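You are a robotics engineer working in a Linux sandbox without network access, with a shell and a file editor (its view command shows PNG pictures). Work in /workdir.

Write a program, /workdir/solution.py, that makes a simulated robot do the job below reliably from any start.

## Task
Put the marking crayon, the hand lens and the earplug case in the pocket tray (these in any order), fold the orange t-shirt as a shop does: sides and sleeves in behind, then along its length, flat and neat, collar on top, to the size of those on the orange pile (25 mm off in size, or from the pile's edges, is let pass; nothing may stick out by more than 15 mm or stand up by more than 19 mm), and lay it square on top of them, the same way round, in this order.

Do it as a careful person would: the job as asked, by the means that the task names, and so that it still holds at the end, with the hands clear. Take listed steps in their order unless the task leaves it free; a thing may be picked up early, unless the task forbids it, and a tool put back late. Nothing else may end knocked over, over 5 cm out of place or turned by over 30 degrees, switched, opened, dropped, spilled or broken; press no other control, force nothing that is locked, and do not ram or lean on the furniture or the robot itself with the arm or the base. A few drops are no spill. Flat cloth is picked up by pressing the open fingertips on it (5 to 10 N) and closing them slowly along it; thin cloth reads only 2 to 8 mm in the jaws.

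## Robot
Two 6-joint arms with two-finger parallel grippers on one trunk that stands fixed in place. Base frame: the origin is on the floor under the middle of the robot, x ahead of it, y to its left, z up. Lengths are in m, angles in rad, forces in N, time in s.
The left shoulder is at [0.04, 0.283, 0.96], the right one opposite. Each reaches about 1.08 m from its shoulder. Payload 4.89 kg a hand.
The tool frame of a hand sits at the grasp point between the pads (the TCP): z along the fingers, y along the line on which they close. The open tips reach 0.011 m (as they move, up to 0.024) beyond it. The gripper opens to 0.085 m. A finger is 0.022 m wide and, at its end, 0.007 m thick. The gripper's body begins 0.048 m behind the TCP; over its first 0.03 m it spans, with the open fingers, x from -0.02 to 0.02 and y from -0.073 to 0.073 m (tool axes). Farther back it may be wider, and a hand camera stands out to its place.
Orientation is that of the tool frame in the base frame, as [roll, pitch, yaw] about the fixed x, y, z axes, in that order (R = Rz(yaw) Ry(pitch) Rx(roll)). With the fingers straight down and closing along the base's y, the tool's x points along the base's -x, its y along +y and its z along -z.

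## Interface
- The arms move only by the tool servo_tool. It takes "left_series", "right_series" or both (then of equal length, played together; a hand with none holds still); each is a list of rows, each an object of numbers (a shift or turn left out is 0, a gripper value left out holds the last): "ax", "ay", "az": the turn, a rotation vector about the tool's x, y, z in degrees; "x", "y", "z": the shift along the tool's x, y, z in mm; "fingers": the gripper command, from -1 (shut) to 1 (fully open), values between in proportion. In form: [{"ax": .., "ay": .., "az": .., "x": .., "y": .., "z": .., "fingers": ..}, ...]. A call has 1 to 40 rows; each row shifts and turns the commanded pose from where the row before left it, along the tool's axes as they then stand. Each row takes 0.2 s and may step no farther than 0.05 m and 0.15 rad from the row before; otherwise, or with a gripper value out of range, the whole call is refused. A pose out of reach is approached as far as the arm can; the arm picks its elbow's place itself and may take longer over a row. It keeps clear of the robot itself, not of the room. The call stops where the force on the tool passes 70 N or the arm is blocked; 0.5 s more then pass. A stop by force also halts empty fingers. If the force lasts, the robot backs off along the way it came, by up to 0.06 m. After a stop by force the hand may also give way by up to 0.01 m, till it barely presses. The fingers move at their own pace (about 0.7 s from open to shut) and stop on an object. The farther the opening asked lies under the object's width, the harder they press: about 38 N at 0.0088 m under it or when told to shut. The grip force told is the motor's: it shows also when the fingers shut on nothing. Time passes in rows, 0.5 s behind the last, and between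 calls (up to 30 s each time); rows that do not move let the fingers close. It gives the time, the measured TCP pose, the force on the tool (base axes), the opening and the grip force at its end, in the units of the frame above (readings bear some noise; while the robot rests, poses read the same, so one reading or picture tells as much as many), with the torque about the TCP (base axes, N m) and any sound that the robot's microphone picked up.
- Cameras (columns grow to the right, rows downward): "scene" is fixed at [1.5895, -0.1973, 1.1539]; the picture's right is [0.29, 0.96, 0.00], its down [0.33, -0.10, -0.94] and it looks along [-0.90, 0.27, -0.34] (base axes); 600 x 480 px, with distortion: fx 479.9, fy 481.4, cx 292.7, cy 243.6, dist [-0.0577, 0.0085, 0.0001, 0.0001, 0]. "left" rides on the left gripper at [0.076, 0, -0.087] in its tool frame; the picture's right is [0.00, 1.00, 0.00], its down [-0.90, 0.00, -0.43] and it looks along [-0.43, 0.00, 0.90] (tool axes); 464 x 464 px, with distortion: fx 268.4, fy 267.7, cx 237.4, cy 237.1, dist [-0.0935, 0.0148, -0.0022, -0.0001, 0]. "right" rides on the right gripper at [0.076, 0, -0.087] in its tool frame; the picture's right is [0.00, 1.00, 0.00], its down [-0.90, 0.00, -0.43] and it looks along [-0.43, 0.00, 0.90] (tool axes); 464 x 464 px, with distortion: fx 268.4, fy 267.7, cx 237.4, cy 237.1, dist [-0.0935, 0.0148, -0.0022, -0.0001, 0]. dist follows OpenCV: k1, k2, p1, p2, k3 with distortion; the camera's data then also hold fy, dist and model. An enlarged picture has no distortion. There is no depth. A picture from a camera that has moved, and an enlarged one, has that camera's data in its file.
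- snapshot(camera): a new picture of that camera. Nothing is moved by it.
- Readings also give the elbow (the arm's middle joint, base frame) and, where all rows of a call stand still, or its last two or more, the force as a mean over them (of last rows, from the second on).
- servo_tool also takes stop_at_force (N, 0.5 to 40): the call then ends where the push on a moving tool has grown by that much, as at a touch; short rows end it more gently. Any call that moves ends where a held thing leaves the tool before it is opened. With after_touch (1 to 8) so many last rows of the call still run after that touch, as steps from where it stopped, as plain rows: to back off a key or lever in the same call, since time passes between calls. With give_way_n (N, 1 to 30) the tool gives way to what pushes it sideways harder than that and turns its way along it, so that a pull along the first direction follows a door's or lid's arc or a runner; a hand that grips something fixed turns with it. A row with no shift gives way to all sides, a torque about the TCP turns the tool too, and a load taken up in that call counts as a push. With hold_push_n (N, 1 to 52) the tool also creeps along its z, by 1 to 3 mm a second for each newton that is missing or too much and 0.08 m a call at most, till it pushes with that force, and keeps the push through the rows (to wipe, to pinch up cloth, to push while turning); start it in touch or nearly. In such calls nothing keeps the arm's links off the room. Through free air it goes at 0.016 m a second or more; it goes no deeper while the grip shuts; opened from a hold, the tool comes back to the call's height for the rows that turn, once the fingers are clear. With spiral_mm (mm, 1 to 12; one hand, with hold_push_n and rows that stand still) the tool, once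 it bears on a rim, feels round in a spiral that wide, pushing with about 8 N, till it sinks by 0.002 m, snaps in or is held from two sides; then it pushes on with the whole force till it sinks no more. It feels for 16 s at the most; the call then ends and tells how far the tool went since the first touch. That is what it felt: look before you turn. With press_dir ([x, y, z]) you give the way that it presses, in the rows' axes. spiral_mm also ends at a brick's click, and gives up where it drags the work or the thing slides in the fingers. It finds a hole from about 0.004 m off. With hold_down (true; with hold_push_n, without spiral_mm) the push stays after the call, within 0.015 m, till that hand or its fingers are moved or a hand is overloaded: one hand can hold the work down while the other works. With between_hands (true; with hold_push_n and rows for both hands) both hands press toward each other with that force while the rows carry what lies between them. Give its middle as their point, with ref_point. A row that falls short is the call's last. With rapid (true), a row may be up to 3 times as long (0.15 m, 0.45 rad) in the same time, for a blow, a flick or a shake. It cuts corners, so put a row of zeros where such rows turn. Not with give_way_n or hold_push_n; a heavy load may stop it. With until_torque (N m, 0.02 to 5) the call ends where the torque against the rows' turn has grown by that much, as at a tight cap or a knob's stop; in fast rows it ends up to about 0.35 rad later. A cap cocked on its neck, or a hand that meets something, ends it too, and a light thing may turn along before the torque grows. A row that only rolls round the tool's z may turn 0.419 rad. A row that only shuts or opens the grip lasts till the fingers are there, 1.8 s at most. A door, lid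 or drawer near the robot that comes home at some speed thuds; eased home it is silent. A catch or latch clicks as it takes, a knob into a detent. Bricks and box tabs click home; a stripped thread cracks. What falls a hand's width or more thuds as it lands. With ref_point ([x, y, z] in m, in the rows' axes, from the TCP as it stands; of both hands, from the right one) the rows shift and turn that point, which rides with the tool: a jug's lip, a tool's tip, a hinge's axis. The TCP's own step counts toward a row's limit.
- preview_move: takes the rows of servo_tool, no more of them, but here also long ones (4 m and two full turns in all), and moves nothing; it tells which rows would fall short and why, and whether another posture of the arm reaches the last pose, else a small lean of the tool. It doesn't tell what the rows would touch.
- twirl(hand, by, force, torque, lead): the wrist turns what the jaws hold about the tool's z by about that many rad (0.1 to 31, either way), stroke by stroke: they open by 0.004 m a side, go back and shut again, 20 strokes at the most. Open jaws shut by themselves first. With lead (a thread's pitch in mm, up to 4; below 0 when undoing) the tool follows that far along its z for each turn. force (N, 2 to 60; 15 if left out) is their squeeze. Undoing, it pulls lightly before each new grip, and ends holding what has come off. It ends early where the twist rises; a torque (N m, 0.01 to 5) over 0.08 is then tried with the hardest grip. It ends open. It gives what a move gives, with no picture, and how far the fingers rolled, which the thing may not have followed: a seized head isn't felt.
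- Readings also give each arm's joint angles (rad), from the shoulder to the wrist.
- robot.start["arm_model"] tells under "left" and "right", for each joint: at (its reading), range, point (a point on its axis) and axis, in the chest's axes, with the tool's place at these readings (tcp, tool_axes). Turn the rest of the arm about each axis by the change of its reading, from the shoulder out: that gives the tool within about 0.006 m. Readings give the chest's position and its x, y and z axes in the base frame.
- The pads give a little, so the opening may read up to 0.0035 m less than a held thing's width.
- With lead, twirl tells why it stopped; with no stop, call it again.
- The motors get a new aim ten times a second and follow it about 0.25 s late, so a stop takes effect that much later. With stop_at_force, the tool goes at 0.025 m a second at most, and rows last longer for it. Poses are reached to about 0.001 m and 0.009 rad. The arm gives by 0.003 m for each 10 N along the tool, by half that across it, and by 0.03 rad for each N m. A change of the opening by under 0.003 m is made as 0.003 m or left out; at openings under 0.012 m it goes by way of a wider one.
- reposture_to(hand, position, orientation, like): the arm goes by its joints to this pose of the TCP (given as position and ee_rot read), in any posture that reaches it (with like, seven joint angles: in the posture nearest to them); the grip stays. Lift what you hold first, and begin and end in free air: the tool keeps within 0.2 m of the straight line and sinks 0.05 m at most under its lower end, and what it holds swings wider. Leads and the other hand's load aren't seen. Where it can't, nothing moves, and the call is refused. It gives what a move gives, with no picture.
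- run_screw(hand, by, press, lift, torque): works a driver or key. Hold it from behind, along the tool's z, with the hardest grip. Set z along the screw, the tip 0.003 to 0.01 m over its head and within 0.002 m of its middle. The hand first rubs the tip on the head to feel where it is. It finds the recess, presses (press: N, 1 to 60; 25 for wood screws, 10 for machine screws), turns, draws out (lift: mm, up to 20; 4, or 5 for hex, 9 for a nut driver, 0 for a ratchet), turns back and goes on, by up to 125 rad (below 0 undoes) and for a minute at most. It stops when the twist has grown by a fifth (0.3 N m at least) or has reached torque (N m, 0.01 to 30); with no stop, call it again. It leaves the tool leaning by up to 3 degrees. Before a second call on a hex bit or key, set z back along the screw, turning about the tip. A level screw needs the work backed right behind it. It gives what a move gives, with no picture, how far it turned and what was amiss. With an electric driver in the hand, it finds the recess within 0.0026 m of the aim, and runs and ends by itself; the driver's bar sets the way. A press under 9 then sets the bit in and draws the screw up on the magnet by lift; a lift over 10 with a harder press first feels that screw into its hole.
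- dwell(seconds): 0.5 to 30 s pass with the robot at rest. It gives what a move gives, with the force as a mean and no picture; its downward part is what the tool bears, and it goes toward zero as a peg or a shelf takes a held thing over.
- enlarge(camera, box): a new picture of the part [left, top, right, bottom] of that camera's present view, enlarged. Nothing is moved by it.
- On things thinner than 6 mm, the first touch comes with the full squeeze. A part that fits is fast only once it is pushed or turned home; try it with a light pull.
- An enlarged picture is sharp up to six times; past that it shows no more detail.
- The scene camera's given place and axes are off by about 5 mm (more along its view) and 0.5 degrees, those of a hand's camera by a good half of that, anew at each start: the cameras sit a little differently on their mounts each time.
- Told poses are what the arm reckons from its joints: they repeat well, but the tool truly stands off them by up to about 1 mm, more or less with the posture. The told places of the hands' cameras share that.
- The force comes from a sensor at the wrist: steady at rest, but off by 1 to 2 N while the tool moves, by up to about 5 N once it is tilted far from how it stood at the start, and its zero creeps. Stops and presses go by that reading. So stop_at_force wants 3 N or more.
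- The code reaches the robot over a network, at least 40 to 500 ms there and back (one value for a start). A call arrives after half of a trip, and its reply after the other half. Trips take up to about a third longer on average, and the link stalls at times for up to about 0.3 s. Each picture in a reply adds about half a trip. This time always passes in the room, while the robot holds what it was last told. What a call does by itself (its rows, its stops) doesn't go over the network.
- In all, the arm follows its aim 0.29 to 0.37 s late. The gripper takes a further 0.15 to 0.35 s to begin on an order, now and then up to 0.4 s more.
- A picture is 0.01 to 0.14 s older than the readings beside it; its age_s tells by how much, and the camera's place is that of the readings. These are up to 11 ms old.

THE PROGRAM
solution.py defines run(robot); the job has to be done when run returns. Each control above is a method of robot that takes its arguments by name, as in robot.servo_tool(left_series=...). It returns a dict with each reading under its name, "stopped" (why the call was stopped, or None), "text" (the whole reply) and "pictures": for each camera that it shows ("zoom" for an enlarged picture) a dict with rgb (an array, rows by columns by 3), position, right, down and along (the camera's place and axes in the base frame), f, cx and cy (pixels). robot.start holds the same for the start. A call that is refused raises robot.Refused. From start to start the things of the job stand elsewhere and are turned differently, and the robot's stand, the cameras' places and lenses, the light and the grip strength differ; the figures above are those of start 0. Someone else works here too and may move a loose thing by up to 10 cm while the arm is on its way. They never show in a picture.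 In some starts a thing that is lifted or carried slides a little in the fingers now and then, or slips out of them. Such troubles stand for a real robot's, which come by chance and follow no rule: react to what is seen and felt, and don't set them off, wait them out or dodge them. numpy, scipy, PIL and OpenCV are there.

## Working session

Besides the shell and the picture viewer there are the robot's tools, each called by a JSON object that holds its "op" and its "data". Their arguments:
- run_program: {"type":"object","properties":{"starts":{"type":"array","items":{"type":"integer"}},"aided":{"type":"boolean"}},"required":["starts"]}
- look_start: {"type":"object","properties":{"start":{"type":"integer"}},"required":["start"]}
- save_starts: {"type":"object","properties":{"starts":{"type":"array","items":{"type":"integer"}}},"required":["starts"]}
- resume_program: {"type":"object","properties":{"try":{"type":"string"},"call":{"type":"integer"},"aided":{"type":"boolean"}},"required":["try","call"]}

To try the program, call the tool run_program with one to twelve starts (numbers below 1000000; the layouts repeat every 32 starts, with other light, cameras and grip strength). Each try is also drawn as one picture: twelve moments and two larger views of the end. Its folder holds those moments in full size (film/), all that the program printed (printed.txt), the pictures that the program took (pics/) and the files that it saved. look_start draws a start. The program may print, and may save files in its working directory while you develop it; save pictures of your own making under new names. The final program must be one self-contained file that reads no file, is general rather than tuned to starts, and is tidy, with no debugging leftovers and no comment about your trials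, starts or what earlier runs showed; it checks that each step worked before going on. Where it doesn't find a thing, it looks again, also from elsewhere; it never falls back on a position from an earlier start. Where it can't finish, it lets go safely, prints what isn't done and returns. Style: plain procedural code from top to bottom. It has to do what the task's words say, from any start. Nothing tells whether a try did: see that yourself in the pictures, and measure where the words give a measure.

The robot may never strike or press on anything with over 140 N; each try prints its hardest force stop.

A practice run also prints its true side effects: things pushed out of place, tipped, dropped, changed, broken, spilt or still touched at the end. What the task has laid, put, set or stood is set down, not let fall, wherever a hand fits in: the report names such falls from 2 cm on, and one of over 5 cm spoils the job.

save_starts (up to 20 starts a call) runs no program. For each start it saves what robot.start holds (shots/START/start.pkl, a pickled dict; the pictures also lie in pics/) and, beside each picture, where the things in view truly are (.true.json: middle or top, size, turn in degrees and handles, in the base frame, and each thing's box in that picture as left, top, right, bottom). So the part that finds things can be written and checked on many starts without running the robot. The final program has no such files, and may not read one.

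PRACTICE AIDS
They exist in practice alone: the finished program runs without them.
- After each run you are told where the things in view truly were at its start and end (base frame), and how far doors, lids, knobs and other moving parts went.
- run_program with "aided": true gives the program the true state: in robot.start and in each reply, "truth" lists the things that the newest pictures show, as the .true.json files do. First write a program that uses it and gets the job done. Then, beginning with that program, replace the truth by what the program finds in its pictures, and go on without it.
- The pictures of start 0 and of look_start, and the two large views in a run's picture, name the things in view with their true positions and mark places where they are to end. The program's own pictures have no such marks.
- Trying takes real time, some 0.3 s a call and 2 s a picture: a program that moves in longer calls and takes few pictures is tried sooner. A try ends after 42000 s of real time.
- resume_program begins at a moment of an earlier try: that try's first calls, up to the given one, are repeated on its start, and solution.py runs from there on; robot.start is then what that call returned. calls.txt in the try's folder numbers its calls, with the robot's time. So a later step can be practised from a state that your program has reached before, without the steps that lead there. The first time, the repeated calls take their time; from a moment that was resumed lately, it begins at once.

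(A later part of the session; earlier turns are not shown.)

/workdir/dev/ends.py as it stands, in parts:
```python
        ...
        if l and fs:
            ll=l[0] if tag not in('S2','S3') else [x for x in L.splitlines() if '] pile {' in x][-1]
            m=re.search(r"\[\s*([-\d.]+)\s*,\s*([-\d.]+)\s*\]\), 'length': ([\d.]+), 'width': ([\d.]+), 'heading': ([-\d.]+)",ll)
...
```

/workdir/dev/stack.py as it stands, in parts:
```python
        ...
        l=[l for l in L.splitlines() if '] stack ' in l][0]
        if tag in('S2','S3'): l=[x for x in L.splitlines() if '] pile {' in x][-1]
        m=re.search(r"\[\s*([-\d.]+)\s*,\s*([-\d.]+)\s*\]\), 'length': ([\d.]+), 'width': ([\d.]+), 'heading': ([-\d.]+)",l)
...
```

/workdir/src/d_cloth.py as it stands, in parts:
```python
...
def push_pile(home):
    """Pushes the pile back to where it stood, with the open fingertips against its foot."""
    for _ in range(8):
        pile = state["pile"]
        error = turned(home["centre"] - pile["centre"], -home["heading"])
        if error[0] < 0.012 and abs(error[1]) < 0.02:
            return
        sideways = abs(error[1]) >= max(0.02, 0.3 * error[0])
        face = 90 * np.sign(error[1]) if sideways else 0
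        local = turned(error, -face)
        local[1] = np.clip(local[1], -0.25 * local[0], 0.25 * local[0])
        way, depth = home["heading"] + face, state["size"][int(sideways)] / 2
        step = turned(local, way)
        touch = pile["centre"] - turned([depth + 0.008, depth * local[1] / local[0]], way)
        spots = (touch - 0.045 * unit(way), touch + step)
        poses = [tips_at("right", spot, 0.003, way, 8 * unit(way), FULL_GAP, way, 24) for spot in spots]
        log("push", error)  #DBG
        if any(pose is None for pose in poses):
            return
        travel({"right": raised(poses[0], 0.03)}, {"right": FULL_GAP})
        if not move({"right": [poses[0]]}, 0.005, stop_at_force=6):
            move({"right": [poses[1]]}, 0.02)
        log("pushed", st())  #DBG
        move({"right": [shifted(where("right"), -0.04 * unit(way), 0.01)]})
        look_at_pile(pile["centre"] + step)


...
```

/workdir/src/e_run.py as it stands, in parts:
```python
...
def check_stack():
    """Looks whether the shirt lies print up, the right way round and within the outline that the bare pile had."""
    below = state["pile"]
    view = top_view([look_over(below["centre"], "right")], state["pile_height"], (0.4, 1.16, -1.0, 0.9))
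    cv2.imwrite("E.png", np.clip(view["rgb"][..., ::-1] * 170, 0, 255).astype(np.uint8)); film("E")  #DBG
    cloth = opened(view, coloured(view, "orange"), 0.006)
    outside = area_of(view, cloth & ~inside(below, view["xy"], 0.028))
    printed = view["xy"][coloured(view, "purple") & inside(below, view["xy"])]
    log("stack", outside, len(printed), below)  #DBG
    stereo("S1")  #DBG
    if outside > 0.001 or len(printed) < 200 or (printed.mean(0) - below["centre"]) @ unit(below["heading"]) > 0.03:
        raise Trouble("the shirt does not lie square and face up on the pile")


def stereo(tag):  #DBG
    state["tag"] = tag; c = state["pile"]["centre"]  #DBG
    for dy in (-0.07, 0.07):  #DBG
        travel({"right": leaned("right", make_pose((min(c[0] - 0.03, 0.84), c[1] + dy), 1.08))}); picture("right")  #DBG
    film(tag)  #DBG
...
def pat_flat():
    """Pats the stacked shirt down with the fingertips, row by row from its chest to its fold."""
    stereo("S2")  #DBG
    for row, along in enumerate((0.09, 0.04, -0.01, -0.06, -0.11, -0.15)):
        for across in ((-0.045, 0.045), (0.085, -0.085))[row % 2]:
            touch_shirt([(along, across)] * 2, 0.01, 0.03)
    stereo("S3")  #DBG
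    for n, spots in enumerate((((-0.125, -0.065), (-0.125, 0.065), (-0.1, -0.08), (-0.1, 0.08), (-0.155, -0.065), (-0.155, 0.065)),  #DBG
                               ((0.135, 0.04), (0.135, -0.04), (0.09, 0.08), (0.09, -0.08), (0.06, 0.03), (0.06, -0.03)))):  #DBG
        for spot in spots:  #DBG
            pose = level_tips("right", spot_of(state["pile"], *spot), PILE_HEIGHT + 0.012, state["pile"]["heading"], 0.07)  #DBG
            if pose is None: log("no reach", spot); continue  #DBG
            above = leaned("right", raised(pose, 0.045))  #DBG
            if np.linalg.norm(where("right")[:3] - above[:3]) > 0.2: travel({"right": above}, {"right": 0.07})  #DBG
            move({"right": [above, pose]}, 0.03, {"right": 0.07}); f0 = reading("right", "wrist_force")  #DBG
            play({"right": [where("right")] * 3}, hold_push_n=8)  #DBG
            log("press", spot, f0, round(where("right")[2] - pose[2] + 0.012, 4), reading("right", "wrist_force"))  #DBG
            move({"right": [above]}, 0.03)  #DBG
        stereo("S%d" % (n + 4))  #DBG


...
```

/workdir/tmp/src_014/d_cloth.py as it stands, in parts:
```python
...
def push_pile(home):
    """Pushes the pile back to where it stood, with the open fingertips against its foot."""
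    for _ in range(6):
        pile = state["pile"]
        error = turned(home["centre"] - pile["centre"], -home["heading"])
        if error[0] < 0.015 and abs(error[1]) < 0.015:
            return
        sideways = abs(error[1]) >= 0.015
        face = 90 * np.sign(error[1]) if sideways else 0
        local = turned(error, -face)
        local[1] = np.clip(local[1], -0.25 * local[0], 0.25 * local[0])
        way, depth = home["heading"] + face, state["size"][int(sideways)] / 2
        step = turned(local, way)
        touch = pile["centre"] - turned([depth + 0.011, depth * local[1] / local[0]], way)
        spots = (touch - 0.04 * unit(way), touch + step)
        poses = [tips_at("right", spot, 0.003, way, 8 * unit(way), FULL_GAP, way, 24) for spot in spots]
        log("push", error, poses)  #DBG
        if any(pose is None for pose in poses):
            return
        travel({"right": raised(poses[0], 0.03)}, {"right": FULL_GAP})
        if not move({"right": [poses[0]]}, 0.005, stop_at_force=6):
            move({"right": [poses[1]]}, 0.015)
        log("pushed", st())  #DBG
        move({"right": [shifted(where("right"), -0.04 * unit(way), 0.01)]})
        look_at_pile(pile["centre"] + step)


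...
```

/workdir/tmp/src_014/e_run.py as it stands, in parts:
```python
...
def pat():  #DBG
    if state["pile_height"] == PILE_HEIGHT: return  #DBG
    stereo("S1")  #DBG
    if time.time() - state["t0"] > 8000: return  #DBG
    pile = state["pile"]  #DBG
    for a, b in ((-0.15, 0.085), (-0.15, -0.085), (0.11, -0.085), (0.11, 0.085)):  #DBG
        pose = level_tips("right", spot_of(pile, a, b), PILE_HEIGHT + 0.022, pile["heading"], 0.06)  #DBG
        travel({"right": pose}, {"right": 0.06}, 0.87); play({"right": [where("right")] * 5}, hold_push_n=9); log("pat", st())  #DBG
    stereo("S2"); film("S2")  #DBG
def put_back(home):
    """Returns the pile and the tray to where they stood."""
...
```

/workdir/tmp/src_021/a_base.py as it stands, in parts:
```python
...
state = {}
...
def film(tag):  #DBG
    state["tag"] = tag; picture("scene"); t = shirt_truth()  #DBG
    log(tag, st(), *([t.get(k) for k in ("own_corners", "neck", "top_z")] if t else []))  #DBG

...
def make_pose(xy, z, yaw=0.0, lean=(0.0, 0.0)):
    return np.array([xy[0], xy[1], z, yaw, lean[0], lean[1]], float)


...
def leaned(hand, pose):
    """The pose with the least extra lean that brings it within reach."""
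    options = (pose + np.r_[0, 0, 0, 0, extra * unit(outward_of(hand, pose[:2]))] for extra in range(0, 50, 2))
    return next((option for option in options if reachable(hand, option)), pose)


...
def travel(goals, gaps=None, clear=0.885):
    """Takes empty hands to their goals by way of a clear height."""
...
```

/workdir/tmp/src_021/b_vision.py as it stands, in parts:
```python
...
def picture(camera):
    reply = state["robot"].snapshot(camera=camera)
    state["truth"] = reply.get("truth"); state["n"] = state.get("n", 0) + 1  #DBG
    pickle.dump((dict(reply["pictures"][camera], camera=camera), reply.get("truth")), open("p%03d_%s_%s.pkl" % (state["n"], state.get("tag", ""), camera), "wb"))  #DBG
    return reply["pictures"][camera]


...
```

```bash
cd /workdir && for s in 021_start2228 021_start2294 019_start1668; do grep -h -e '] push' runs/$s/log.txt | cut -c1-170 | sed 's/l \[.*| r/r/' | head -8; done
```

```text
[11418|416.3] push [ 0.114 -0.209]
[11606|426.0] pushed r [ 0.733 -0.417  0.754] F[0.9, 0.9, 0.6] g85.1/0
[11648|429.6] push [0.071 0.002]
[11750|437.3] pushed r [ 0.637 -0.571  0.754] F[-1.9, -1.2, 0.3] g85.1/0
[11833|440.5] push [ 0.015 -0.001]
[11892|447.7] pushed r [ 0.637 -0.549  0.755] F[-0.8, -1.5, 0.3] g85.1/0
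[11957|450.9] push [ 0.014 -0.   ]
[12014|458.1] pushed r [ 0.637 -0.565  0.754] F[-1.8, -0.8, -0.4] g85.1/0
[9854|364.2] push [ 0.15  -0.102]
[10030|372.3] pushed r [ 0.678 -0.324  0.756] F[0.6, 0.8, -0.6] g85.3/0
[10053|375.8] push [0.133 0.021]
[10218|384.2] pushed r [ 0.619 -0.499  0.754] F[-1.8, -1.1, -1.5] g85.3/0
[10319|387.3] push [0.014 0.01 ]
[10374|394.2] pushed r [ 0.616 -0.522  0.754] F[-2.4, -0.8, 0.1] g85.3/0
[10477|397.3] push [0.012 0.01 ]
[10525|404.1] pushed r [ 0.616 -0.522  0.754] F[-0.5, -0.4, -0.6] g85.3/0
[5457|386.6] push [ 0.122 -0.32 ]
[5606|397.1] pushed r [ 0.792 -0.556  0.754] F[-0.7, 2.1, -1.3] g85.3/0
[5625|400.5] push [0.051 0.012]
[5669|407.9] pushed r [ 0.707 -0.758  0.756] F[-2.5, -0.8, 1.4] g85.3/0
[5715|411.2] push [0.017 0.009]
[5746|418.3] pushed r [ 0.709 -0.765  0.754] F[-2.0, 0.5, -1.2] g85.3/0
[5791|421.5] push [0.015 0.009]
[5822|428.5] pushed r [ 0.708 -0.767  0.754] F[-0.4, 0.7, -1.0] g85.3/0
```

```bash
cd /workdir && python3 - <<'EOF'
def sub(f,a,b):
    t=open(f).read(); assert t.count(a)==1,(f,a,t.count(a)); open(f,'w').write(t.replace(a,b))
sub('src/d_cloth.py','if error[0] < 0.012 and abs(error[1]) < 0.02:','if error[0] < 0.02 and abs(error[1]) < 0.02:')
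sub('src/d_cloth.py','''    for _ in range(8):
        pile = state["pile"]''','''    for _ in range(6):
        pile = state["pile"]''')
# stereo views that also show the collar end
sub('src/e_run.py','''    for dy in (-0.07, 0.07):  #DBG
        travel({"right": leaned("right", make_pose((min(c[0] - 0.03, 0.84), c[1] + dy), 1.08))}); picture("right")  #DBG''','''    for dy in (-0.07, 0.07):  #DBG
        travel({"right": leaned("right", make_pose((min(c[0] + 0.0, 0.86), c[1] + dy), 1.12))}); picture("right")  #DBG''')
sub('src/e_run.py','''    stereo("S2")  #DBG
''','''    film("S2")  #DBG
''')
sub('src/e_run.py','''    stereo("S1")  #DBG
''','''    film("S1")  #DBG
''')
sub('src/e_run.py','''        stereo("S%d" % (n + 4))  #DBG''','''        (film, stereo)[n]("S%d" % (n + 4))  #DBG''')
EOF
python3 dev/build.py a_base b_vision c_items d_cloth e_run && (python3 dev/fake.py 0 & python3 dev/fake.py 6; wait) 2>&1 | cut -c1-400; rm -rf tmp/src_022; cp -r src tmp/src_022
```

```text
1488 lines
0 sim 394 s, 282 calls, clear (0.06, 'D') unreach 0 [] hem 0.32 slides 0 looks 5 [] 01234
6 sim 407 s, 294 calls, clear (0.059, 'D') unreach 0 [] hem 0.26 slides 0 looks 6 [] 01234
```

{"op": "run_program", "data": {"starts": [2327,2360,2393,2426,2459,2493,2526,2559,2571,2602,2633,2676], "aided": true}}

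```text
start 2327: the program ran to its end; ended at 581 s after 315 calls; force stops 0; side effects: none; picture: runs/022_start2327/film.png
truly, at the start (base frame, m): marking crayon middle [0.726, -0.301, 0.748], turned 112.0 degrees; pocket tray top [0.793, 0.339, 0.744], turned -76.0 degrees; hand lens middle [0.953, -0.381, 0.749], turned -122.0 degrees; earplug case middle [0.729, -0.383, 0.75], turned 92.0 degrees; orange t-shirt middle [0.837, -0.033, 0.758], its own corners (two of the hem, then the upper outer ends) [[0.873, 0.229, 0.742], [0.892, 0.164, 0.742], [0.933, 0.089, 0.773], [0.763, -0.035, 0.768]], the middle of its top edge [0.88, -0.181, 0.755], 28% lying open
truly, at the end (base frame, m): marking crayon middle [0.727, 0.323, 0.752], turned 12.0 degrees; pocket tray top [0.791, 0.342, 0.744], turned -78.0 degrees; hand lens middle [0.848, 0.348, 0.753], turned -168.0 degrees; earplug case middle [0.786, 0.338, 0.754], turned 102.0 degrees; orange t-shirt middle [0.833, -0.613, 0.79], its own corners (two of the hem, then the upper outer ends) [[0.967, -0.572, 0.787], [0.927, -0.66, 0.788], [0.909, -0.578, 0.794], [0.932, -0.544, 0.789]], the middle of its top edge [1.008, -0.608, 0.781], 29% lying open

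start 2360: the program ran to its end; ended at 487 s after 286 calls; force stops 0; side effects: none; picture: runs/022_start2360/film.png
truly, at the start (base frame, m): marking crayon middle [0.707, -0.298, 0.748], turned -160.0 degrees; pocket tray top [0.771, 0.419, 0.744], turned -94.0 degrees; hand lens middle [0.953, -0.342, 0.749], turned -130.0 degrees; earplug case middle [0.855, -0.235, 0.75], turned 168.0 degrees; orange t-shirt middle [0.79, 0.014, 0.758], its own corners (two of the hem, then the upper outer ends) [[0.842, 0.272, 0.742], [0.857, 0.207, 0.742], [0.893, 0.129, 0.773], [0.716, 0.016, 0.768]], the middle of its top edge [0.824, -0.137, 0.755], 28% lying open; pocket tray middle [0.771, 0.419, 0.755], turned -94.0 degrees
truly, at the end (base frame, m): marking crayon middle [0.705, 0.423, 0.752], turned -4.0 degrees; pocket tray top [0.771, 0.419, 0.744], turned -94.0 degrees; hand lens middle [0.828, 0.407, 0.753], turned -5.0 degrees; earplug case middle [0.766, 0.416, 0.754], turned -94.0 degrees; orange t-shirt middle [0.881, -0.59, 0.79], its own corners (two of the hem, then the upper outer ends) [[1.001, -0.514, 0.787], [1.0, -0.615, 0.788], [0.945, -0.545, 0.789], [0.923, -0.559, 0.784]], the middle of its top edge [1.052, -0.526, 0.781], 29% lying open

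start 2393: the program ran to its end; ended at 534 s after 309 calls; force stops 0; side effects: none; picture: runs/022_start2393/film.png
truly, at the start (base frame, m): marking crayon middle [0.755, -0.351, 0.748], turned -71.0 degrees; pocket tray top [0.837, 0.383, 0.744], turned -97.0 degrees; hand lens middle [0.888, -0.211, 0.749], turned 124.0 degrees; earplug case middle [0.979, -0.302, 0.75], turned -89.0 degrees; orange t-shirt middle [0.804, 0.015, 0.758], its own corners (two of the hem, then the upper outer ends) [[0.858, 0.273, 0.742], [0.872, 0.207, 0.742], [0.908, 0.13, 0.773], [0.73, 0.018, 0.768]], the middle of its top edge [0.837, -0.136, 0.755], 28% lying open; pocket tray middle [0.837, 0.383, 0.755], turned -97.0 degrees; folded orange t-shirt middle [0.869, -0.588, 0.769], turned -102.0 degrees; folded orange t-shirt middle [0.872, -0.583, 0.749], turned -104.0 degrees
truly, at the end (base frame, m): marking crayon middle [0.775, 0.38, 0.752], turned -7.0 degrees; pocket tray top [0.836, 0.382, 0.744], turned -97.0 degrees; hand lens middle [0.896, 0.366, 0.753], turned 172.0 degrees; earplug case middle [0.837, 0.374, 0.754], turned 83.0 degrees; orange t-shirt middle [0.829, -0.586, 0.789], its own corners (two of the hem, then the upper outer ends) [[0.964, -0.558, 0.788], [0.927, -0.658, 0.788], [0.92, -0.573, 0.792], [0.92, -0.595, 0.784]], the middle of its top edge [0.994, -0.605, 0.781], 30% lying open

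start 2426: the program ran to its end; ended at 575 s after 317 calls; force stops 0; side effects: none; picture: runs/022_start2426/film.png
truly, at the start (base frame, m): marking crayon middle [0.65, -0.301, 0.748], turned -60.0 degrees; pocket tray top [0.803, 0.346, 0.744], turned -77.0 degrees; hand lens middle [0.941, -0.383, 0.749], turned 16.0 degrees; earplug case middle [0.869, -0.326, 0.75], turned -5.0 degrees; orange t-shirt middle [0.793, -0.059, 0.758], its own corners (two of the hem, then the upper outer ends) [[0.836, 0.202, 0.742], [0.853, 0.137, 0.742], [0.892, 0.061, 0.773], [0.719, -0.058, 0.768]], the middle of its top edge [0.832, -0.208, 0.755], 28% lying open
truly, at the end (base frame, m): marking crayon middle [0.74, 0.331, 0.752], turned -167.0 degrees; pocket tray top [0.803, 0.346, 0.744], turned -77.0 degrees; hand lens middle [0.858, 0.358, 0.753], turned 14.0 degrees; earplug case middle [0.803, 0.374, 0.754], turned -81.0 degrees; orange t-shirt middle [0.813, -0.636, 0.79], its own corners (two of the hem, then the upper outer ends) [[0.936, -0.57, 0.786], [0.935, -0.661, 0.787], [0.885, -0.582, 0.795], [0.884, -0.63, 0.784]], the middle of its top edge [0.979, -0.594, 0.791], 29% lying open

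start 2459: the program ran to its end; ended at 511 s after 304 calls; force stops 0; side effects: none; picture: runs/022_start2459/film.png
truly, at the start (base frame, m): marking crayon middle [0.696, -0.321, 0.748], turned -74.0 degrees; pocket tray top [0.839, 0.319, 0.744], turned -102.0 degrees; hand lens middle [0.949, -0.253, 0.749], turned -131.0 degrees; earplug case middle [0.839, -0.414, 0.75], turned -121.0 degrees; orange t-shirt middle [0.798, -0.037, 0.758], its own corners (two of the hem, then the upper outer ends) [[0.825, 0.226, 0.742], [0.846, 0.162, 0.742], [0.89, 0.088, 0.773], [0.725, -0.041, 0.768]], the middle of its top edge [0.846, -0.183, 0.755], 28% lying open; pocket tray middle [0.839, 0.319, 0.755], turned -102.0 degrees
truly, at the end (base frame, m): marking crayon middle [0.775, 0.329, 0.752], turned -13.0 degrees; pocket tray top [0.837, 0.319, 0.744], turned -103.0 degrees; hand lens middle [0.894, 0.303, 0.753], turned -15.0 degrees; earplug case middle [0.851, 0.291, 0.754], turned -101.0 degrees; orange t-shirt middle [0.847, -0.638, 0.789], its own corners (two of the hem, then the upper outer ends) [[0.985, -0.586, 0.785], [0.958, -0.689, 0.787], [0.899, -0.589, 0.796], [0.932, -0.559, 0.79]], the middle of its top edge [1.016, -0.614, 0.783], 29% lying open

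start 2493: the program ran to its end; ended at 735 s after 375 calls; force stops 0; side effects: none; picture: runs/022_start2493/film.png
truly, at the start (base frame, m): marking crayon middle [0.665, -0.293, 0.748], turned 119.0 degrees; pocket tray top [0.884, 0.385, 0.744], turned -115.0 degrees; hand lens middle [0.848, -0.252, 0.749], turned 94.0 degrees; earplug case middle [0.839, -0.313, 0.75], turned -23.0 degrees; orange t-shirt middle [0.825, 0.017, 0.758], its own corners (two of the hem, then the upper outer ends) [[0.879, 0.275, 0.742], [0.894, 0.209, 0.742], [0.929, 0.132, 0.773], [0.751, 0.02, 0.768]], the middle of its top edge [0.858, -0.134, 0.755], 28% lying open; folded orange t-shirt middle [0.847, -0.559, 0.769], turned -81.0 degrees; folded orange t-shirt middle [0.849, -0.546, 0.749], turned -84.0 degrees
truly, at the end (base frame, m): marking crayon middle [0.825, 0.399, 0.752], turned 155.0 degrees; pocket tray top [0.882, 0.385, 0.744], turned -116.0 degrees; hand lens middle [0.933, 0.345, 0.753], turned 152.0 degrees; earplug case middle [0.88, 0.374, 0.754], turned 63.0 degrees; orange t-shirt middle [0.823, -0.557, 0.791], its own corners (two of the hem, then the upper outer ends) [[0.946, -0.489, 0.784], [0.949, -0.601, 0.786], [0.859, -0.507, 0.796], [0.899, -0.556, 0.784]], the middle of its top edge [0.994, -0.53, 0.781], 28% lying open

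start 2526: the program ran to its end; ended at 515 s after 296 calls; force stops 0; side effects: none; picture: runs/022_start2526/film.png
truly, at the start (base frame, m): marking crayon middle [0.662, -0.401, 0.748], turned -95.0 degrees; pocket tray top [0.761, 0.334, 0.744], turned -97.0 degrees; hand lens middle [0.955, -0.244, 0.749], turned 60.0 degrees; earplug case middle [0.859, -0.318, 0.75], turned -25.0 degrees; orange t-shirt middle [0.771, -0.064, 0.758], its own corners (two of the hem, then the upper outer ends) [[0.807, 0.198, 0.742], [0.826, 0.133, 0.742], [0.867, 0.058, 0.773], [0.697, -0.065, 0.768]], the middle of its top edge [0.814, -0.212, 0.755], 28% lying open; folded orange t-shirt middle [0.862, -0.625, 0.769], turned -77.0 degrees; folded orange t-shirt middle [0.863, -0.616, 0.749], turned -80.0 degrees; pocket tray middle [0.761, 0.334, 0.755], turned -97.0 degrees
truly, at the end (base frame, m): marking crayon middle [0.697, 0.335, 0.752], turned -7.0 degrees; pocket tray top [0.759, 0.335, 0.744], turned -98.0 degrees; hand lens middle [0.818, 0.318, 0.753], turned 170.0 degrees; earplug case middle [0.758, 0.328, 0.754], turned 83.0 degrees; orange t-shirt middle [0.831, -0.628, 0.79], its own corners (two of the hem, then the upper outer ends) [[0.941, -0.547, 0.786], [0.945, -0.628, 0.787], [0.903, -0.566, 0.795], [0.902, -0.616, 0.784]], the middle of its top edge [0.991, -0.561, 0.781], 28% lying open; blue depth block middle [0.61, 0.9, 0.763], turned 180.0 degrees

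start 2559: the program ran to its end; ended at 555 s after 310 calls; force stops 0; side effects: none; picture: runs/022_start2559/film.png
truly, at the start (base frame, m): marking crayon middle [0.643, -0.34, 0.748], turned 103.0 degrees; pocket tray top [0.834, 0.386, 0.744], turned -112.0 degrees; hand lens middle [0.956, -0.295, 0.749], turned -141.0 degrees; earplug case middle [0.808, -0.321, 0.75], turned -99.0 degrees; orange t-shirt middle [0.794, 0.017, 0.758], its own corners (two of the hem, then the upper outer ends) [[0.861, 0.272, 0.742], [0.872, 0.206, 0.742], [0.904, 0.127, 0.773], [0.721, 0.024, 0.768]], the middle of its top edge [0.819, -0.135, 0.755], 28% lying open; pocket tray middle [0.834, 0.386, 0.755], turned -112.0 degrees
truly, at the end (base frame, m): marking crayon middle [0.778, 0.408, 0.752], turned 160.0 degrees; pocket tray top [0.836, 0.387, 0.744], turned -111.0 degrees; hand lens middle [0.888, 0.361, 0.753], turned -24.0 degrees; earplug case middle [0.835, 0.386, 0.754], turned -111.0 degrees; orange t-shirt middle [0.823, -0.567, 0.79], its own corners (two of the hem, then the upper outer ends) [[0.938, -0.52, 0.79], [0.917, -0.61, 0.79], [0.896, -0.506, 0.794], [0.88, -0.6, 0.794]], the middle of its top edge [0.964, -0.534, 0.781], 28% lying open

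start 2571: the program ran to its end; ended at 611 s after 331 calls; force stops 0; side effects: none; picture: runs/022_start2571/film.png
truly, at the start (base frame, m): marking crayon middle [0.707, -0.424, 0.748], turned -106.0 degrees; pocket tray top [0.742, 0.347, 0.744], turned -69.0 degrees; hand lens middle [0.938, -0.396, 0.749], turned 65.0 degrees; earplug case middle [0.83, -0.425, 0.75], turned -43.0 degrees; orange t-shirt middle [0.741, -0.042, 0.758], its own corners (two of the hem, then the upper outer ends) [[0.804, 0.215, 0.742], [0.816, 0.148, 0.742], [0.849, 0.069, 0.773], [0.668, -0.036, 0.768]], the middle of its top edge [0.768, -0.193, 0.755], 28% lying open; pocket tray middle [0.742, 0.347, 0.755], turned -69.0 degrees; folded orange t-shirt middle [0.807, -0.652, 0.769], turned -89.0 degrees; folded orange t-shirt middle [0.813, -0.647, 0.749], turned -91.0 degrees
truly, at the end (base frame, m): marking crayon middle [0.684, 0.326, 0.752], turned -160.0 degrees; pocket tray top [0.742, 0.348, 0.744], turned -70.0 degrees; hand lens middle [0.8, 0.367, 0.753], turned 20.0 degrees; earplug case middle [0.742, 0.348, 0.754], turned -70.0 degrees; orange t-shirt middle [0.774, -0.656, 0.79], its own corners (two of the hem, then the upper outer ends) [[0.904, -0.6, 0.79], [0.9, -0.693, 0.789], [0.834, -0.611, 0.791], [0.833, -0.655, 0.785]], the middle of its top edge [0.948, -0.638, 0.781], 28% lying open; folded orange t-shirt middle [0.804, -0.651, 0.769], turned -88.0 degrees; folded orange t-shirt middle [0.809, -0.647, 0.749], turned -91.0 degrees

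start 2602: the program ran to its end; ended at 540 s after 293 calls; force stops 0; side effects: none; picture: runs/022_start2602/film.png
truly, at the start (base frame, m): marking crayon middle [0.678, -0.254, 0.748], turned -176.0 degrees; pocket tray top [0.889, 0.427, 0.744], turned -73.0 degrees; hand lens middle [0.989, -0.251, 0.749], turned -124.0 degrees; earplug case middle [0.745, -0.267, 0.75], turned 23.0 degrees; orange t-shirt middle [0.811, 0.061, 0.758], its own corners (two of the hem, then the upper outer ends) [[0.868, 0.318, 0.742], [0.882, 0.253, 0.742], [0.917, 0.174, 0.773], [0.738, 0.065, 0.768]], the middle of its top edge [0.842, -0.09, 0.755], 28% lying open
truly, at the end (base frame, m): marking crayon middle [0.831, 0.42, 0.752], turned -161.0 degrees; pocket tray top [0.888, 0.436, 0.744], turned -71.0 degrees; hand lens middle [0.948, 0.459, 0.753], turned -164.0 degrees; earplug case middle [0.892, 0.407, 0.754], turned 109.0 degrees; orange t-shirt middle [0.795, -0.525, 0.79], its own corners (two of the hem, then the upper outer ends) [[0.922, -0.455, 0.787], [0.911, -0.546, 0.785], [0.87, -0.471, 0.795], [0.857, -0.54, 0.784]], the middle of its top edge [0.974, -0.491, 0.781], 29% lying open

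start 2633: the program ran to its end; ended at 615 s after 332 calls; force stops 0; side effects: none; picture: runs/022_start2633/film.png
truly, at the start (base frame, m): marking crayon middle [0.686, -0.306, 0.748], turned -49.0 degrees; pocket tray top [0.8, 0.397, 0.744], turned -66.0 degrees; hand lens middle [0.929, -0.278, 0.749], turned 66.0 degrees; earplug case middle [0.879, -0.34, 0.75], turned 4.0 degrees; orange t-shirt middle [0.796, 0.012, 0.758], its own corners (two of the hem, then the upper outer ends) [[0.854, 0.269, 0.742], [0.867, 0.203, 0.742], [0.902, 0.125, 0.773], [0.723, 0.016, 0.768]], the middle of its top edge [0.827, -0.139, 0.755], 28% lying open
truly, at the end (base frame, m): marking crayon middle [0.735, 0.377, 0.752], turned -157.0 degrees; pocket tray top [0.795, 0.402, 0.744], turned -67.0 degrees; hand lens middle [0.848, 0.42, 0.753], turned 21.0 degrees; earplug case middle [0.789, 0.404, 0.754], turned -67.0 degrees; orange t-shirt middle [0.878, -0.561, 0.79], its own corners (two of the hem, then the upper outer ends) [[1.002, -0.498, 0.79], [0.956, -0.621, 0.788], [0.979, -0.534, 0.79], [0.941, -0.587, 0.784]], the middle of its top edge [1.034, -0.572, 0.799], 29% lying open

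start 2676: the program ran to its end; ended at 506 s after 299 calls; force stops 0; side effects: none; picture: runs/022_start2676/film.png
truly, at the start (base frame, m): marking crayon middle [0.675, -0.275, 0.748], turned -126.0 degrees; pocket tray top [0.804, 0.348, 0.744], turned -89.0 degrees; hand lens middle [0.95, -0.335, 0.749], turned 152.0 degrees; earplug case middle [0.761, -0.33, 0.75], turned -4.0 degrees; orange t-shirt middle [0.822, 0.011, 0.758], its own corners (two of the hem, then the upper outer ends) [[0.862, 0.272, 0.742], [0.881, 0.207, 0.742], [0.92, 0.131, 0.773], [0.748, 0.011, 0.768]], the middle of its top edge [0.862, -0.137, 0.755], 28% lying open
truly, at the end (base frame, m): marking crayon middle [0.739, 0.348, 0.752], turned 180.0 degrees; pocket tray top [0.802, 0.35, 0.744], turned -90.0 degrees; hand lens middle [0.862, 0.347, 0.753], turned -1.0 degrees; earplug case middle [0.8, 0.347, 0.754], turned -90.0 degrees; orange t-shirt middle [0.807, -0.586, 0.789], its own corners (two of the hem, then the upper outer ends) [[0.947, -0.539, 0.787], [0.937, -0.639, 0.787], [0.87, -0.544, 0.792], [0.872, -0.598, 0.786]], the middle of its top edge [0.979, -0.573, 0.781], 29% lying open
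```

```bash
cd /workdir; for d in runs/022_start*; do echo "$d $(tail -1 $d/log.txt | cut -c1-14) $(stat -c %y $d/log.txt | cut -c12-19) $(grep -h STEP $d/log.txt | awk '{printf "%s", $3}') $(grep -h '] hang ' $d/log.txt | cut -d' ' -f4-) $(grep -h creases $d/log.txt | cut -d' ' -f3- | tr '\n' ' ') $(grep -h -e TROUBLE -e FAIL $d/log.txt | cut -c1-80 | tr '\n' ';') TOP $(for t in S1 S2 S3 S4 S5; do grep -h "] $t l" $d/log.txt | awk '{printf "%s ", $NF}'; done)"; done; python3 dev/judge.py 022 S5; sed -i "s/tag not in('S2','S3')/tag not in('S2','S3','S5')/" dev/ends.py; sed -i "s/tag in('S2','S3')/tag in('S2','S3','S5')/" dev/stack.py; python3 dev/ends.py 022 tmp/a.png all S5 6
```

```text
runs/022_start2327 [10206|577.9]  09:51:04 01234 0.385 0.129 [742, 43] [691, 43] [686, 47] [0, 7]   TOP 0.817 0.816 0.815 0.815 0.81 
runs/022_start2360 [10137|485.1]  09:49:21 01234 0.387 0.132 [0, 0]   TOP 0.821 0.821 0.817 0.811 0.811 
runs/022_start2393 [10283|531.5]  09:51:50 01234 0.396 0.15 [52, 0]   TOP 0.821 0.82 0.812 0.81 0.81 
runs/022_start2426 [10433|571.8]  09:54:18 01234 0.39 0.139 [1426, 29] [1393, 27] [1402, 22] [803, 0] [756, 0] [52, 0]   TOP 0.818 0.818 0.809 0.808 0.808 
runs/022_start2459 [10023|508.4]  09:48:01 01234 0.381 0.123 [29, 0]   TOP 0.825 0.825 0.813 0.811 0.811 
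runs/022_start2493 [11474|731.7]  10:12:08 01201234 0.382 0.124 [14, 153] [14, 146]   TOP 0.828 0.828 0.82 0.82 0.817 
runs/022_start2526 [10162|513.0]  09:49:44 01234 0.39 0.138 [0, 52]   TOP 0.827 0.827 0.816 0.813 0.813 
runs/022_start2559 [10257|552.8]  09:51:46 01234 0.392 0.142 [1235, 0] [1242, 0] [1060, 0] [54, 2]   TOP 0.828 0.828 0.814 0.813 0.813 
runs/022_start2571 [10426|607.7]  09:54:44 01234 0.381 0.123 [0, 297] [7, 266] [9, 274] [0, 279] [2, 128]   TOP 0.823 0.823 0.814 0.814 0.811 
runs/022_start2602 [10214|536.9]  09:50:41 01234 0.389 0.136 [1964, 970] [1966, 954] [1971, 1226] [1588, 0] [45, 11]   TOP 0.821 0.821 0.813 0.811 0.811 
runs/022_start2633 [10530|613.1]  09:55:57 01234 0.395 0.15 [824, 1532] [796, 1109] [846, 52] [788, 56] [864, 34] [7, 29]   TOP 0.818 0.817 0.811 0.81 0.81 
runs/022_start2676 [9889|504.2] t 09:45:47 01234 0.381 0.123 [2, 4]   TOP 0.821 0.821 0.809 0.809 0.807 
2327 p071_S5_scene meas [-139  253] -2.4 corners [[-174, -142], [-184, 147], [136, -137], [147, 131]] neck [149  19] hem [106  71] top 0.81
2360 p068_S5_scene meas [-143  224] -0.3 corners [[-167, -159], [-172, 132], [145, -146], [148, 134]] neck [153  20] hem [105  85] top 0.811
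2393 p067_S5_scene meas [-209  151] -1.5 corners [[-163, -158], [-187, 132], [155, -153], [145, 127]] neck [141   3] hem [103  85] top 0.81
2426 p075_S5_scene meas [-131  220] 0.5 corners [[-173, -144], [-186, 137], [140, -141], [140, 130]] neck [141  11] hem [103  88] top 0.808
2459 p065_S5_scene meas [-130  271] -2.5 corners [[-171, -151], [-172, 129], [149, -136], [152, 123]] neck [145  15] hem [115  84] top 0.811
2493 p084_S5_scene meas [-107  196] -1.0 corners [[-144, -138], [-191, 132], [149, -126], [151, 134]] neck [148   5] hem [107  92] top 0.817
2526 p064_S5_scene meas [-65 266] -5.1 corners [[-141, -147], [-183, 135], [162, -116], [142, 137]] neck [149  28] hem [104  88] top 0.813
2559 p071_S5_scene meas [-132  206] -1.8 corners [[-146, -140], [-170, 128], [166, -119], [154, 136]] neck [128  18] hem [103  73] top 0.813
2571 p076_S5_scene meas [-105  282] -2.0 corners [[-169, -138], [-185, 129], [146, -137], [139, 133]] neck [144   8] hem [102  94] top 0.811
2602 p067_S5_scene meas [-123  167] -2.7 corners [[-176, -117], [-184, 139], [162, -133], [148, 126]] neck [156  19] hem [106  89] top 0.811
2633 p076_S5_scene meas [-227  165] -2.9 corners [[-166, -128], [-173, 145], [171, -127], [174, 117]] neck [143  14] hem [104  71] top 0.81
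2676 p065_S5_scene meas [-156  227] 0.0 corners [[-172, -155], [-197, 128], [143, -146], [131, 129]] neck [139   2] hem [107  97] top 0.807
```

View /workdir/tmp/a.png

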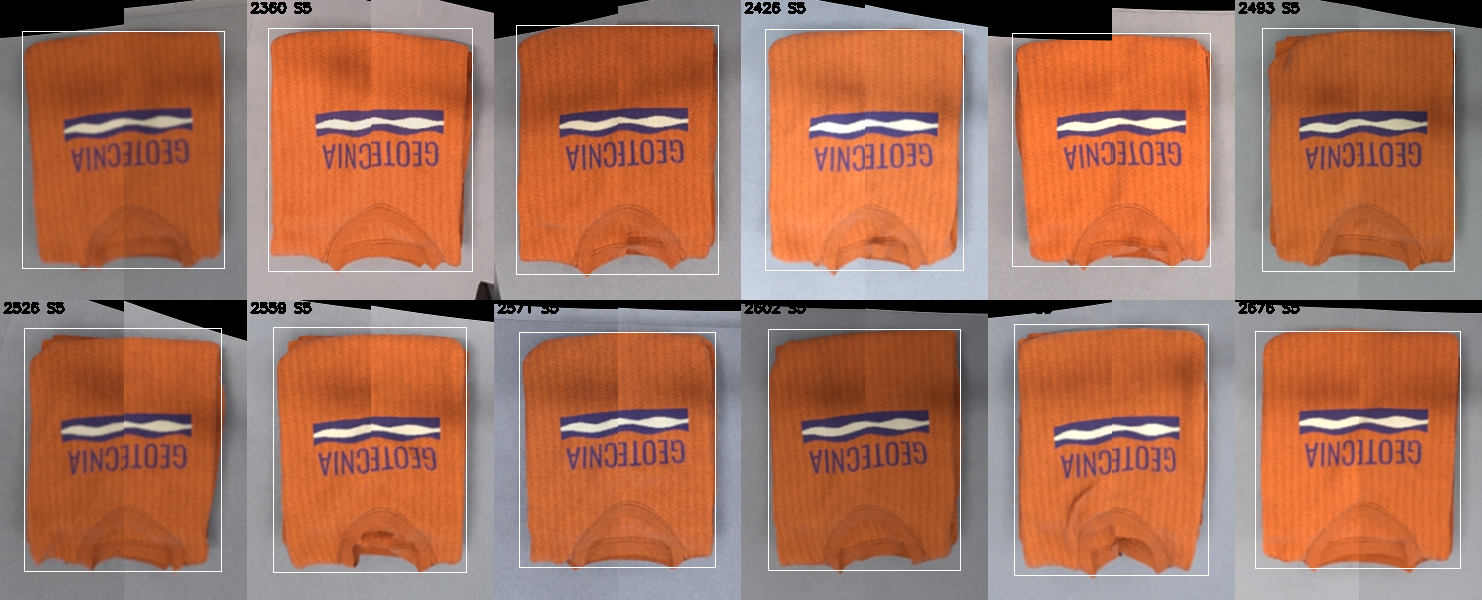

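```bash
cd /workdir && ls src dev && wc -l src/*.py && cat dev/build.py && cat src/e_run.py
```

```text
dev:
big.py
build.py
caps.py
decide.py
ends.py
fake.py
heapfit.py
judge.py
lensdata.py
lib0.py
m.py
packet.py
raw.py
sheet.py
stack.py
tv.py
tv2.py
view.py

src:
a_base.py
a_base_old.py
b_vision.py
b_vision_old.py
c_items.py
d_cloth.py
d_cloth_old.py
e_run.py
x1.py
x2.py
x_resume.py
   260 src/a_base.py
   206 src/a_base_old.py
   275 src/b_vision.py
   189 src/b_vision_old.py
   240 src/c_items.py
   574 src/d_cloth.py
   323 src/d_cloth_old.py
   140 src/e_run.py
   202 src/x1.py
    44 src/x2.py
    54 src/x_resume.py
  2507 total
import sys,re
final='--final' in sys.argv
fs=[a for a in sys.argv[1:] if not a.startswith('--')]
t=''.join(open('/workdir/src/'+f+'.py').read().rstrip('\n')+'\n' for f in fs)
if final:
    t=''.join(l for l in t.splitlines(True) if '#DBG' not in l)
    t=re.sub(r'\n{4,}','\n\n\n',t)
compile(t,'solution.py','exec')
open('/workdir/solution.py','w').write(t); print(len(t.splitlines()),'lines')


# ---------------------------------------------------------------- the job


def check_stack():
    """Looks whether the shirt lies print up, the right way round and within the outline that the bare pile had."""
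    below = state["pile"]
    view = top_view([look_over(below["centre"], "right")], state["pile_height"], (0.4, 1.16, -1.0, 0.9))
    cv2.imwrite("E.png", np.clip(view["rgb"][..., ::-1] * 170, 0, 255).astype(np.uint8)); film("E")  #DBG
    cloth = opened(view, coloured(view, "orange"), 0.006)
    outside = area_of(view, cloth & ~inside(below, view["xy"], 0.028))
    printed = view["xy"][coloured(view, "purple") & inside(below, view["xy"])]
    log("stack", outside, len(printed), below)  #DBG
    film("S1")  #DBG
    if outside > 0.001 or len(printed) < 200 or (printed.mean(0) - below["centre"]) @ unit(below["heading"]) > 0.03:
        raise Trouble("the shirt does not lie square and face up on the pile")


def stereo(tag):  #DBG
    state["tag"] = tag; c = state["pile"]["centre"]  #DBG
    for dy in (-0.07, 0.07):  #DBG
        travel({"right": leaned("right", make_pose((min(c[0] + 0.0, 0.86), c[1] + dy), 1.12))}); picture("right")  #DBG
    film(tag)  #DBG
def touch_shirt(spots, height, step):
    """Brings the open fingertips down on the stacked shirt, takes them through these spots of the pile and lifts them."""
    pile, gap = state["pile"], 0.07
    poses = [level_tips("right", spot_of(pile, *spot), PILE_HEIGHT + height, pile["heading"], gap) for spot in spots]
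    if any(pose is None for pose in poses):
        return
    above = [leaned("right", raised(pose, 0.045)) for pose in poses]
    if np.linalg.norm(where("right")[:3] - above[0][:3]) > 0.2:
        travel({"right": above[0]}, {"right": gap})
    if move({"right": [above[0], *poses, above[-1]]}, step, {"right": gap}):
        move({"right": [leaned("right", raised(where("right"), 0.045))]})


def find_creases():
    """The sides of the stacked shirt on which the shoulder shows a dark crease, each with where along the pile that begins."""
    pile = state["pile"]
    travel({"left": parking("left"), "right": leaned("right", make_pose(pile["centre"] + [0.08, 0], 1.05))},
           {hand: FULL_GAP for hand in HANDS})
    view = top_view([picture("right")], state["pile_height"], box_round(spot_of(pile, 0.1), 0.18), 0.0015)
    red = np.log(cv2.GaussianBlur(view["rgb"][..., 0], (0, 0), 1) + 0.02)
    dark = cv2.morphologyEx(red, cv2.MORPH_BLACKHAT, disc(view, 0.03)) > 0.2
    orange = (view["saturation"] > 0.42) & (np.abs(wrap(view["hue"] - 13)) < 23)
    dark &= ~grown(view, opened(view, ~orange, 0.003) | ~view["seen"], 0.007)
    along, across = np.moveaxis(turned(view["xy"] - pile["centre"], -pile["heading"]), -1, 0)
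    zones = {side: dark & (along > 0.04) & (along < 0.175) & (np.abs(across * side - 0.0875) < 0.0425) for side in (1, -1)}
    log("creases", [round(area_of(view, zone) * 1e6) for zone in zones.values()]); film(state["tag"])  #DBG
    return {side: np.percentile(along[zone], 5) for side, zone in zones.items() if area_of(view, zone) > 0.00015}


def smooth_collar():
    """Strokes toward the collar, each time a little lower but clear of flat cloth, until nothing there is turned back."""
    for height in (0.054, 0.048, 0.043, 0.039, 0.036, 0.036):
        state["tag"] = "S0%d" % (height * 1000)  #DBG
        creases = find_creases()
        if not creases:
            return
        for side, begin in creases.items():
            touch_shirt([(np.clip(begin - 0.05, 0.0, 0.11), 0.075 * side), (0.21, 0.075 * side)], height, 0.02)


def pat_flat():
    """Pats the stacked shirt down with the fingertips, row by row from its chest to its fold."""
    film("S2")  #DBG
    for row, along in enumerate((0.09, 0.04, -0.01, -0.06, -0.11, -0.15)):
        for across in ((-0.045, 0.045), (0.085, -0.085))[row % 2]:
            touch_shirt([(along, across)] * 2, 0.01, 0.03)
    stereo("S3")  #DBG
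    for n, spots in enumerate((((-0.125, -0.065), (-0.125, 0.065), (-0.1, -0.08), (-0.1, 0.08), (-0.155, -0.065), (-0.155, 0.065)),  #DBG
                               ((0.135, 0.04), (0.135, -0.04), (0.09, 0.08), (0.09, -0.08), (0.06, 0.03), (0.06, -0.03)))):  #DBG
        for spot in spots:  #DBG
            pose = level_tips("right", spot_of(state["pile"], *spot), PILE_HEIGHT + 0.012, state["pile"]["heading"], 0.07)  #DBG
            if pose is None: log("no reach", spot); continue  #DBG
            above = leaned("right", raised(pose, 0.045))  #DBG
            if np.linalg.norm(where("right")[:3] - above[:3]) > 0.2: travel({"right": above}, {"right": 0.07})  #DBG
            move({"right": [above, pose]}, 0.03, {"right": 0.07}); f0 = reading("right", "wrist_force")  #DBG
            play({"right": [where("right")] * 3}, hold_push_n=8)  #DBG
            log("press", spot, f0, round(where("right")[2] - pose[2] + 0.012, 4), reading("right", "wrist_force"))  #DBG
            move({"right": [above]}, 0.03)  #DBG
        (film, stereo)[n]("S%d" % (n + 4))  #DBG


def return_pile(home):
    state["tag"] = "F"  #DBG
    look_at_pile(state["pile"]["centre"])
    push_pile(home)
    if np.linalg.norm(state["pile"]["centre"] - home["centre"]) > 0.045:
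        raise Trouble("the pile is not back in its place")


def return_tray(home):
    state["tag"] = "F"  #DBG
    look_at_tray(state["tray"]["centre"])
    slide_tray(home["centre"])
    if np.linalg.norm(state["tray"]["centre"] - home["centre"]) > 0.045:
        raise Trouble("the tray is not back in its place")


def clear_hands():
    travel({hand: parking(hand) for hand in HANDS}, {hand: FULL_GAP for hand in HANDS})


def attempt(step, *arguments):
    """Runs a part of the job. If it cannot be finished, lets go safely and says so."""
    try:
        step(*arguments)
        return True
    except (Trouble, state["robot"].Refused) as trouble:
        print("Not done:", trouble)
        log("FAIL", trouble, st()); film("X")  #DBG
    except Exception:  #DBG
        import traceback; log("FAIL", traceback.format_exc()[-700:], st()); film("X")  #DBG
    if step is not lay_down:
        attempt(lay_down)
    return False


def run(robot):
    state.update(robot=robot, reply=robot.start, gap={hand: FULL_GAP for hand in HANDS})
    state["aim"] = {hand: measured(hand) for hand in HANDS}
    state["t0"] = time.time(); i = int(os.getcwd().split("start")[-1]) // 32 % 12  #DBG
    V.update(cap=5400)  #DBG
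    log(i, V)  #DBG
    if attempt(find_places):
        attempt(stow_items)
        pile, tray = state["pile"], state["tray"]
        state["tag"] = "R"  #DBG
        stacked = attempt(fold_shirt)
        if stacked:
            attempt(smooth_collar)
            state["tag"] = "E"  #DBG
            attempt(check_stack)
        attempt(return_pile, pile)
        if stacked:
            attempt(pat_flat)
        attempt(return_tray, tray)
    attempt(clear_hands)
```

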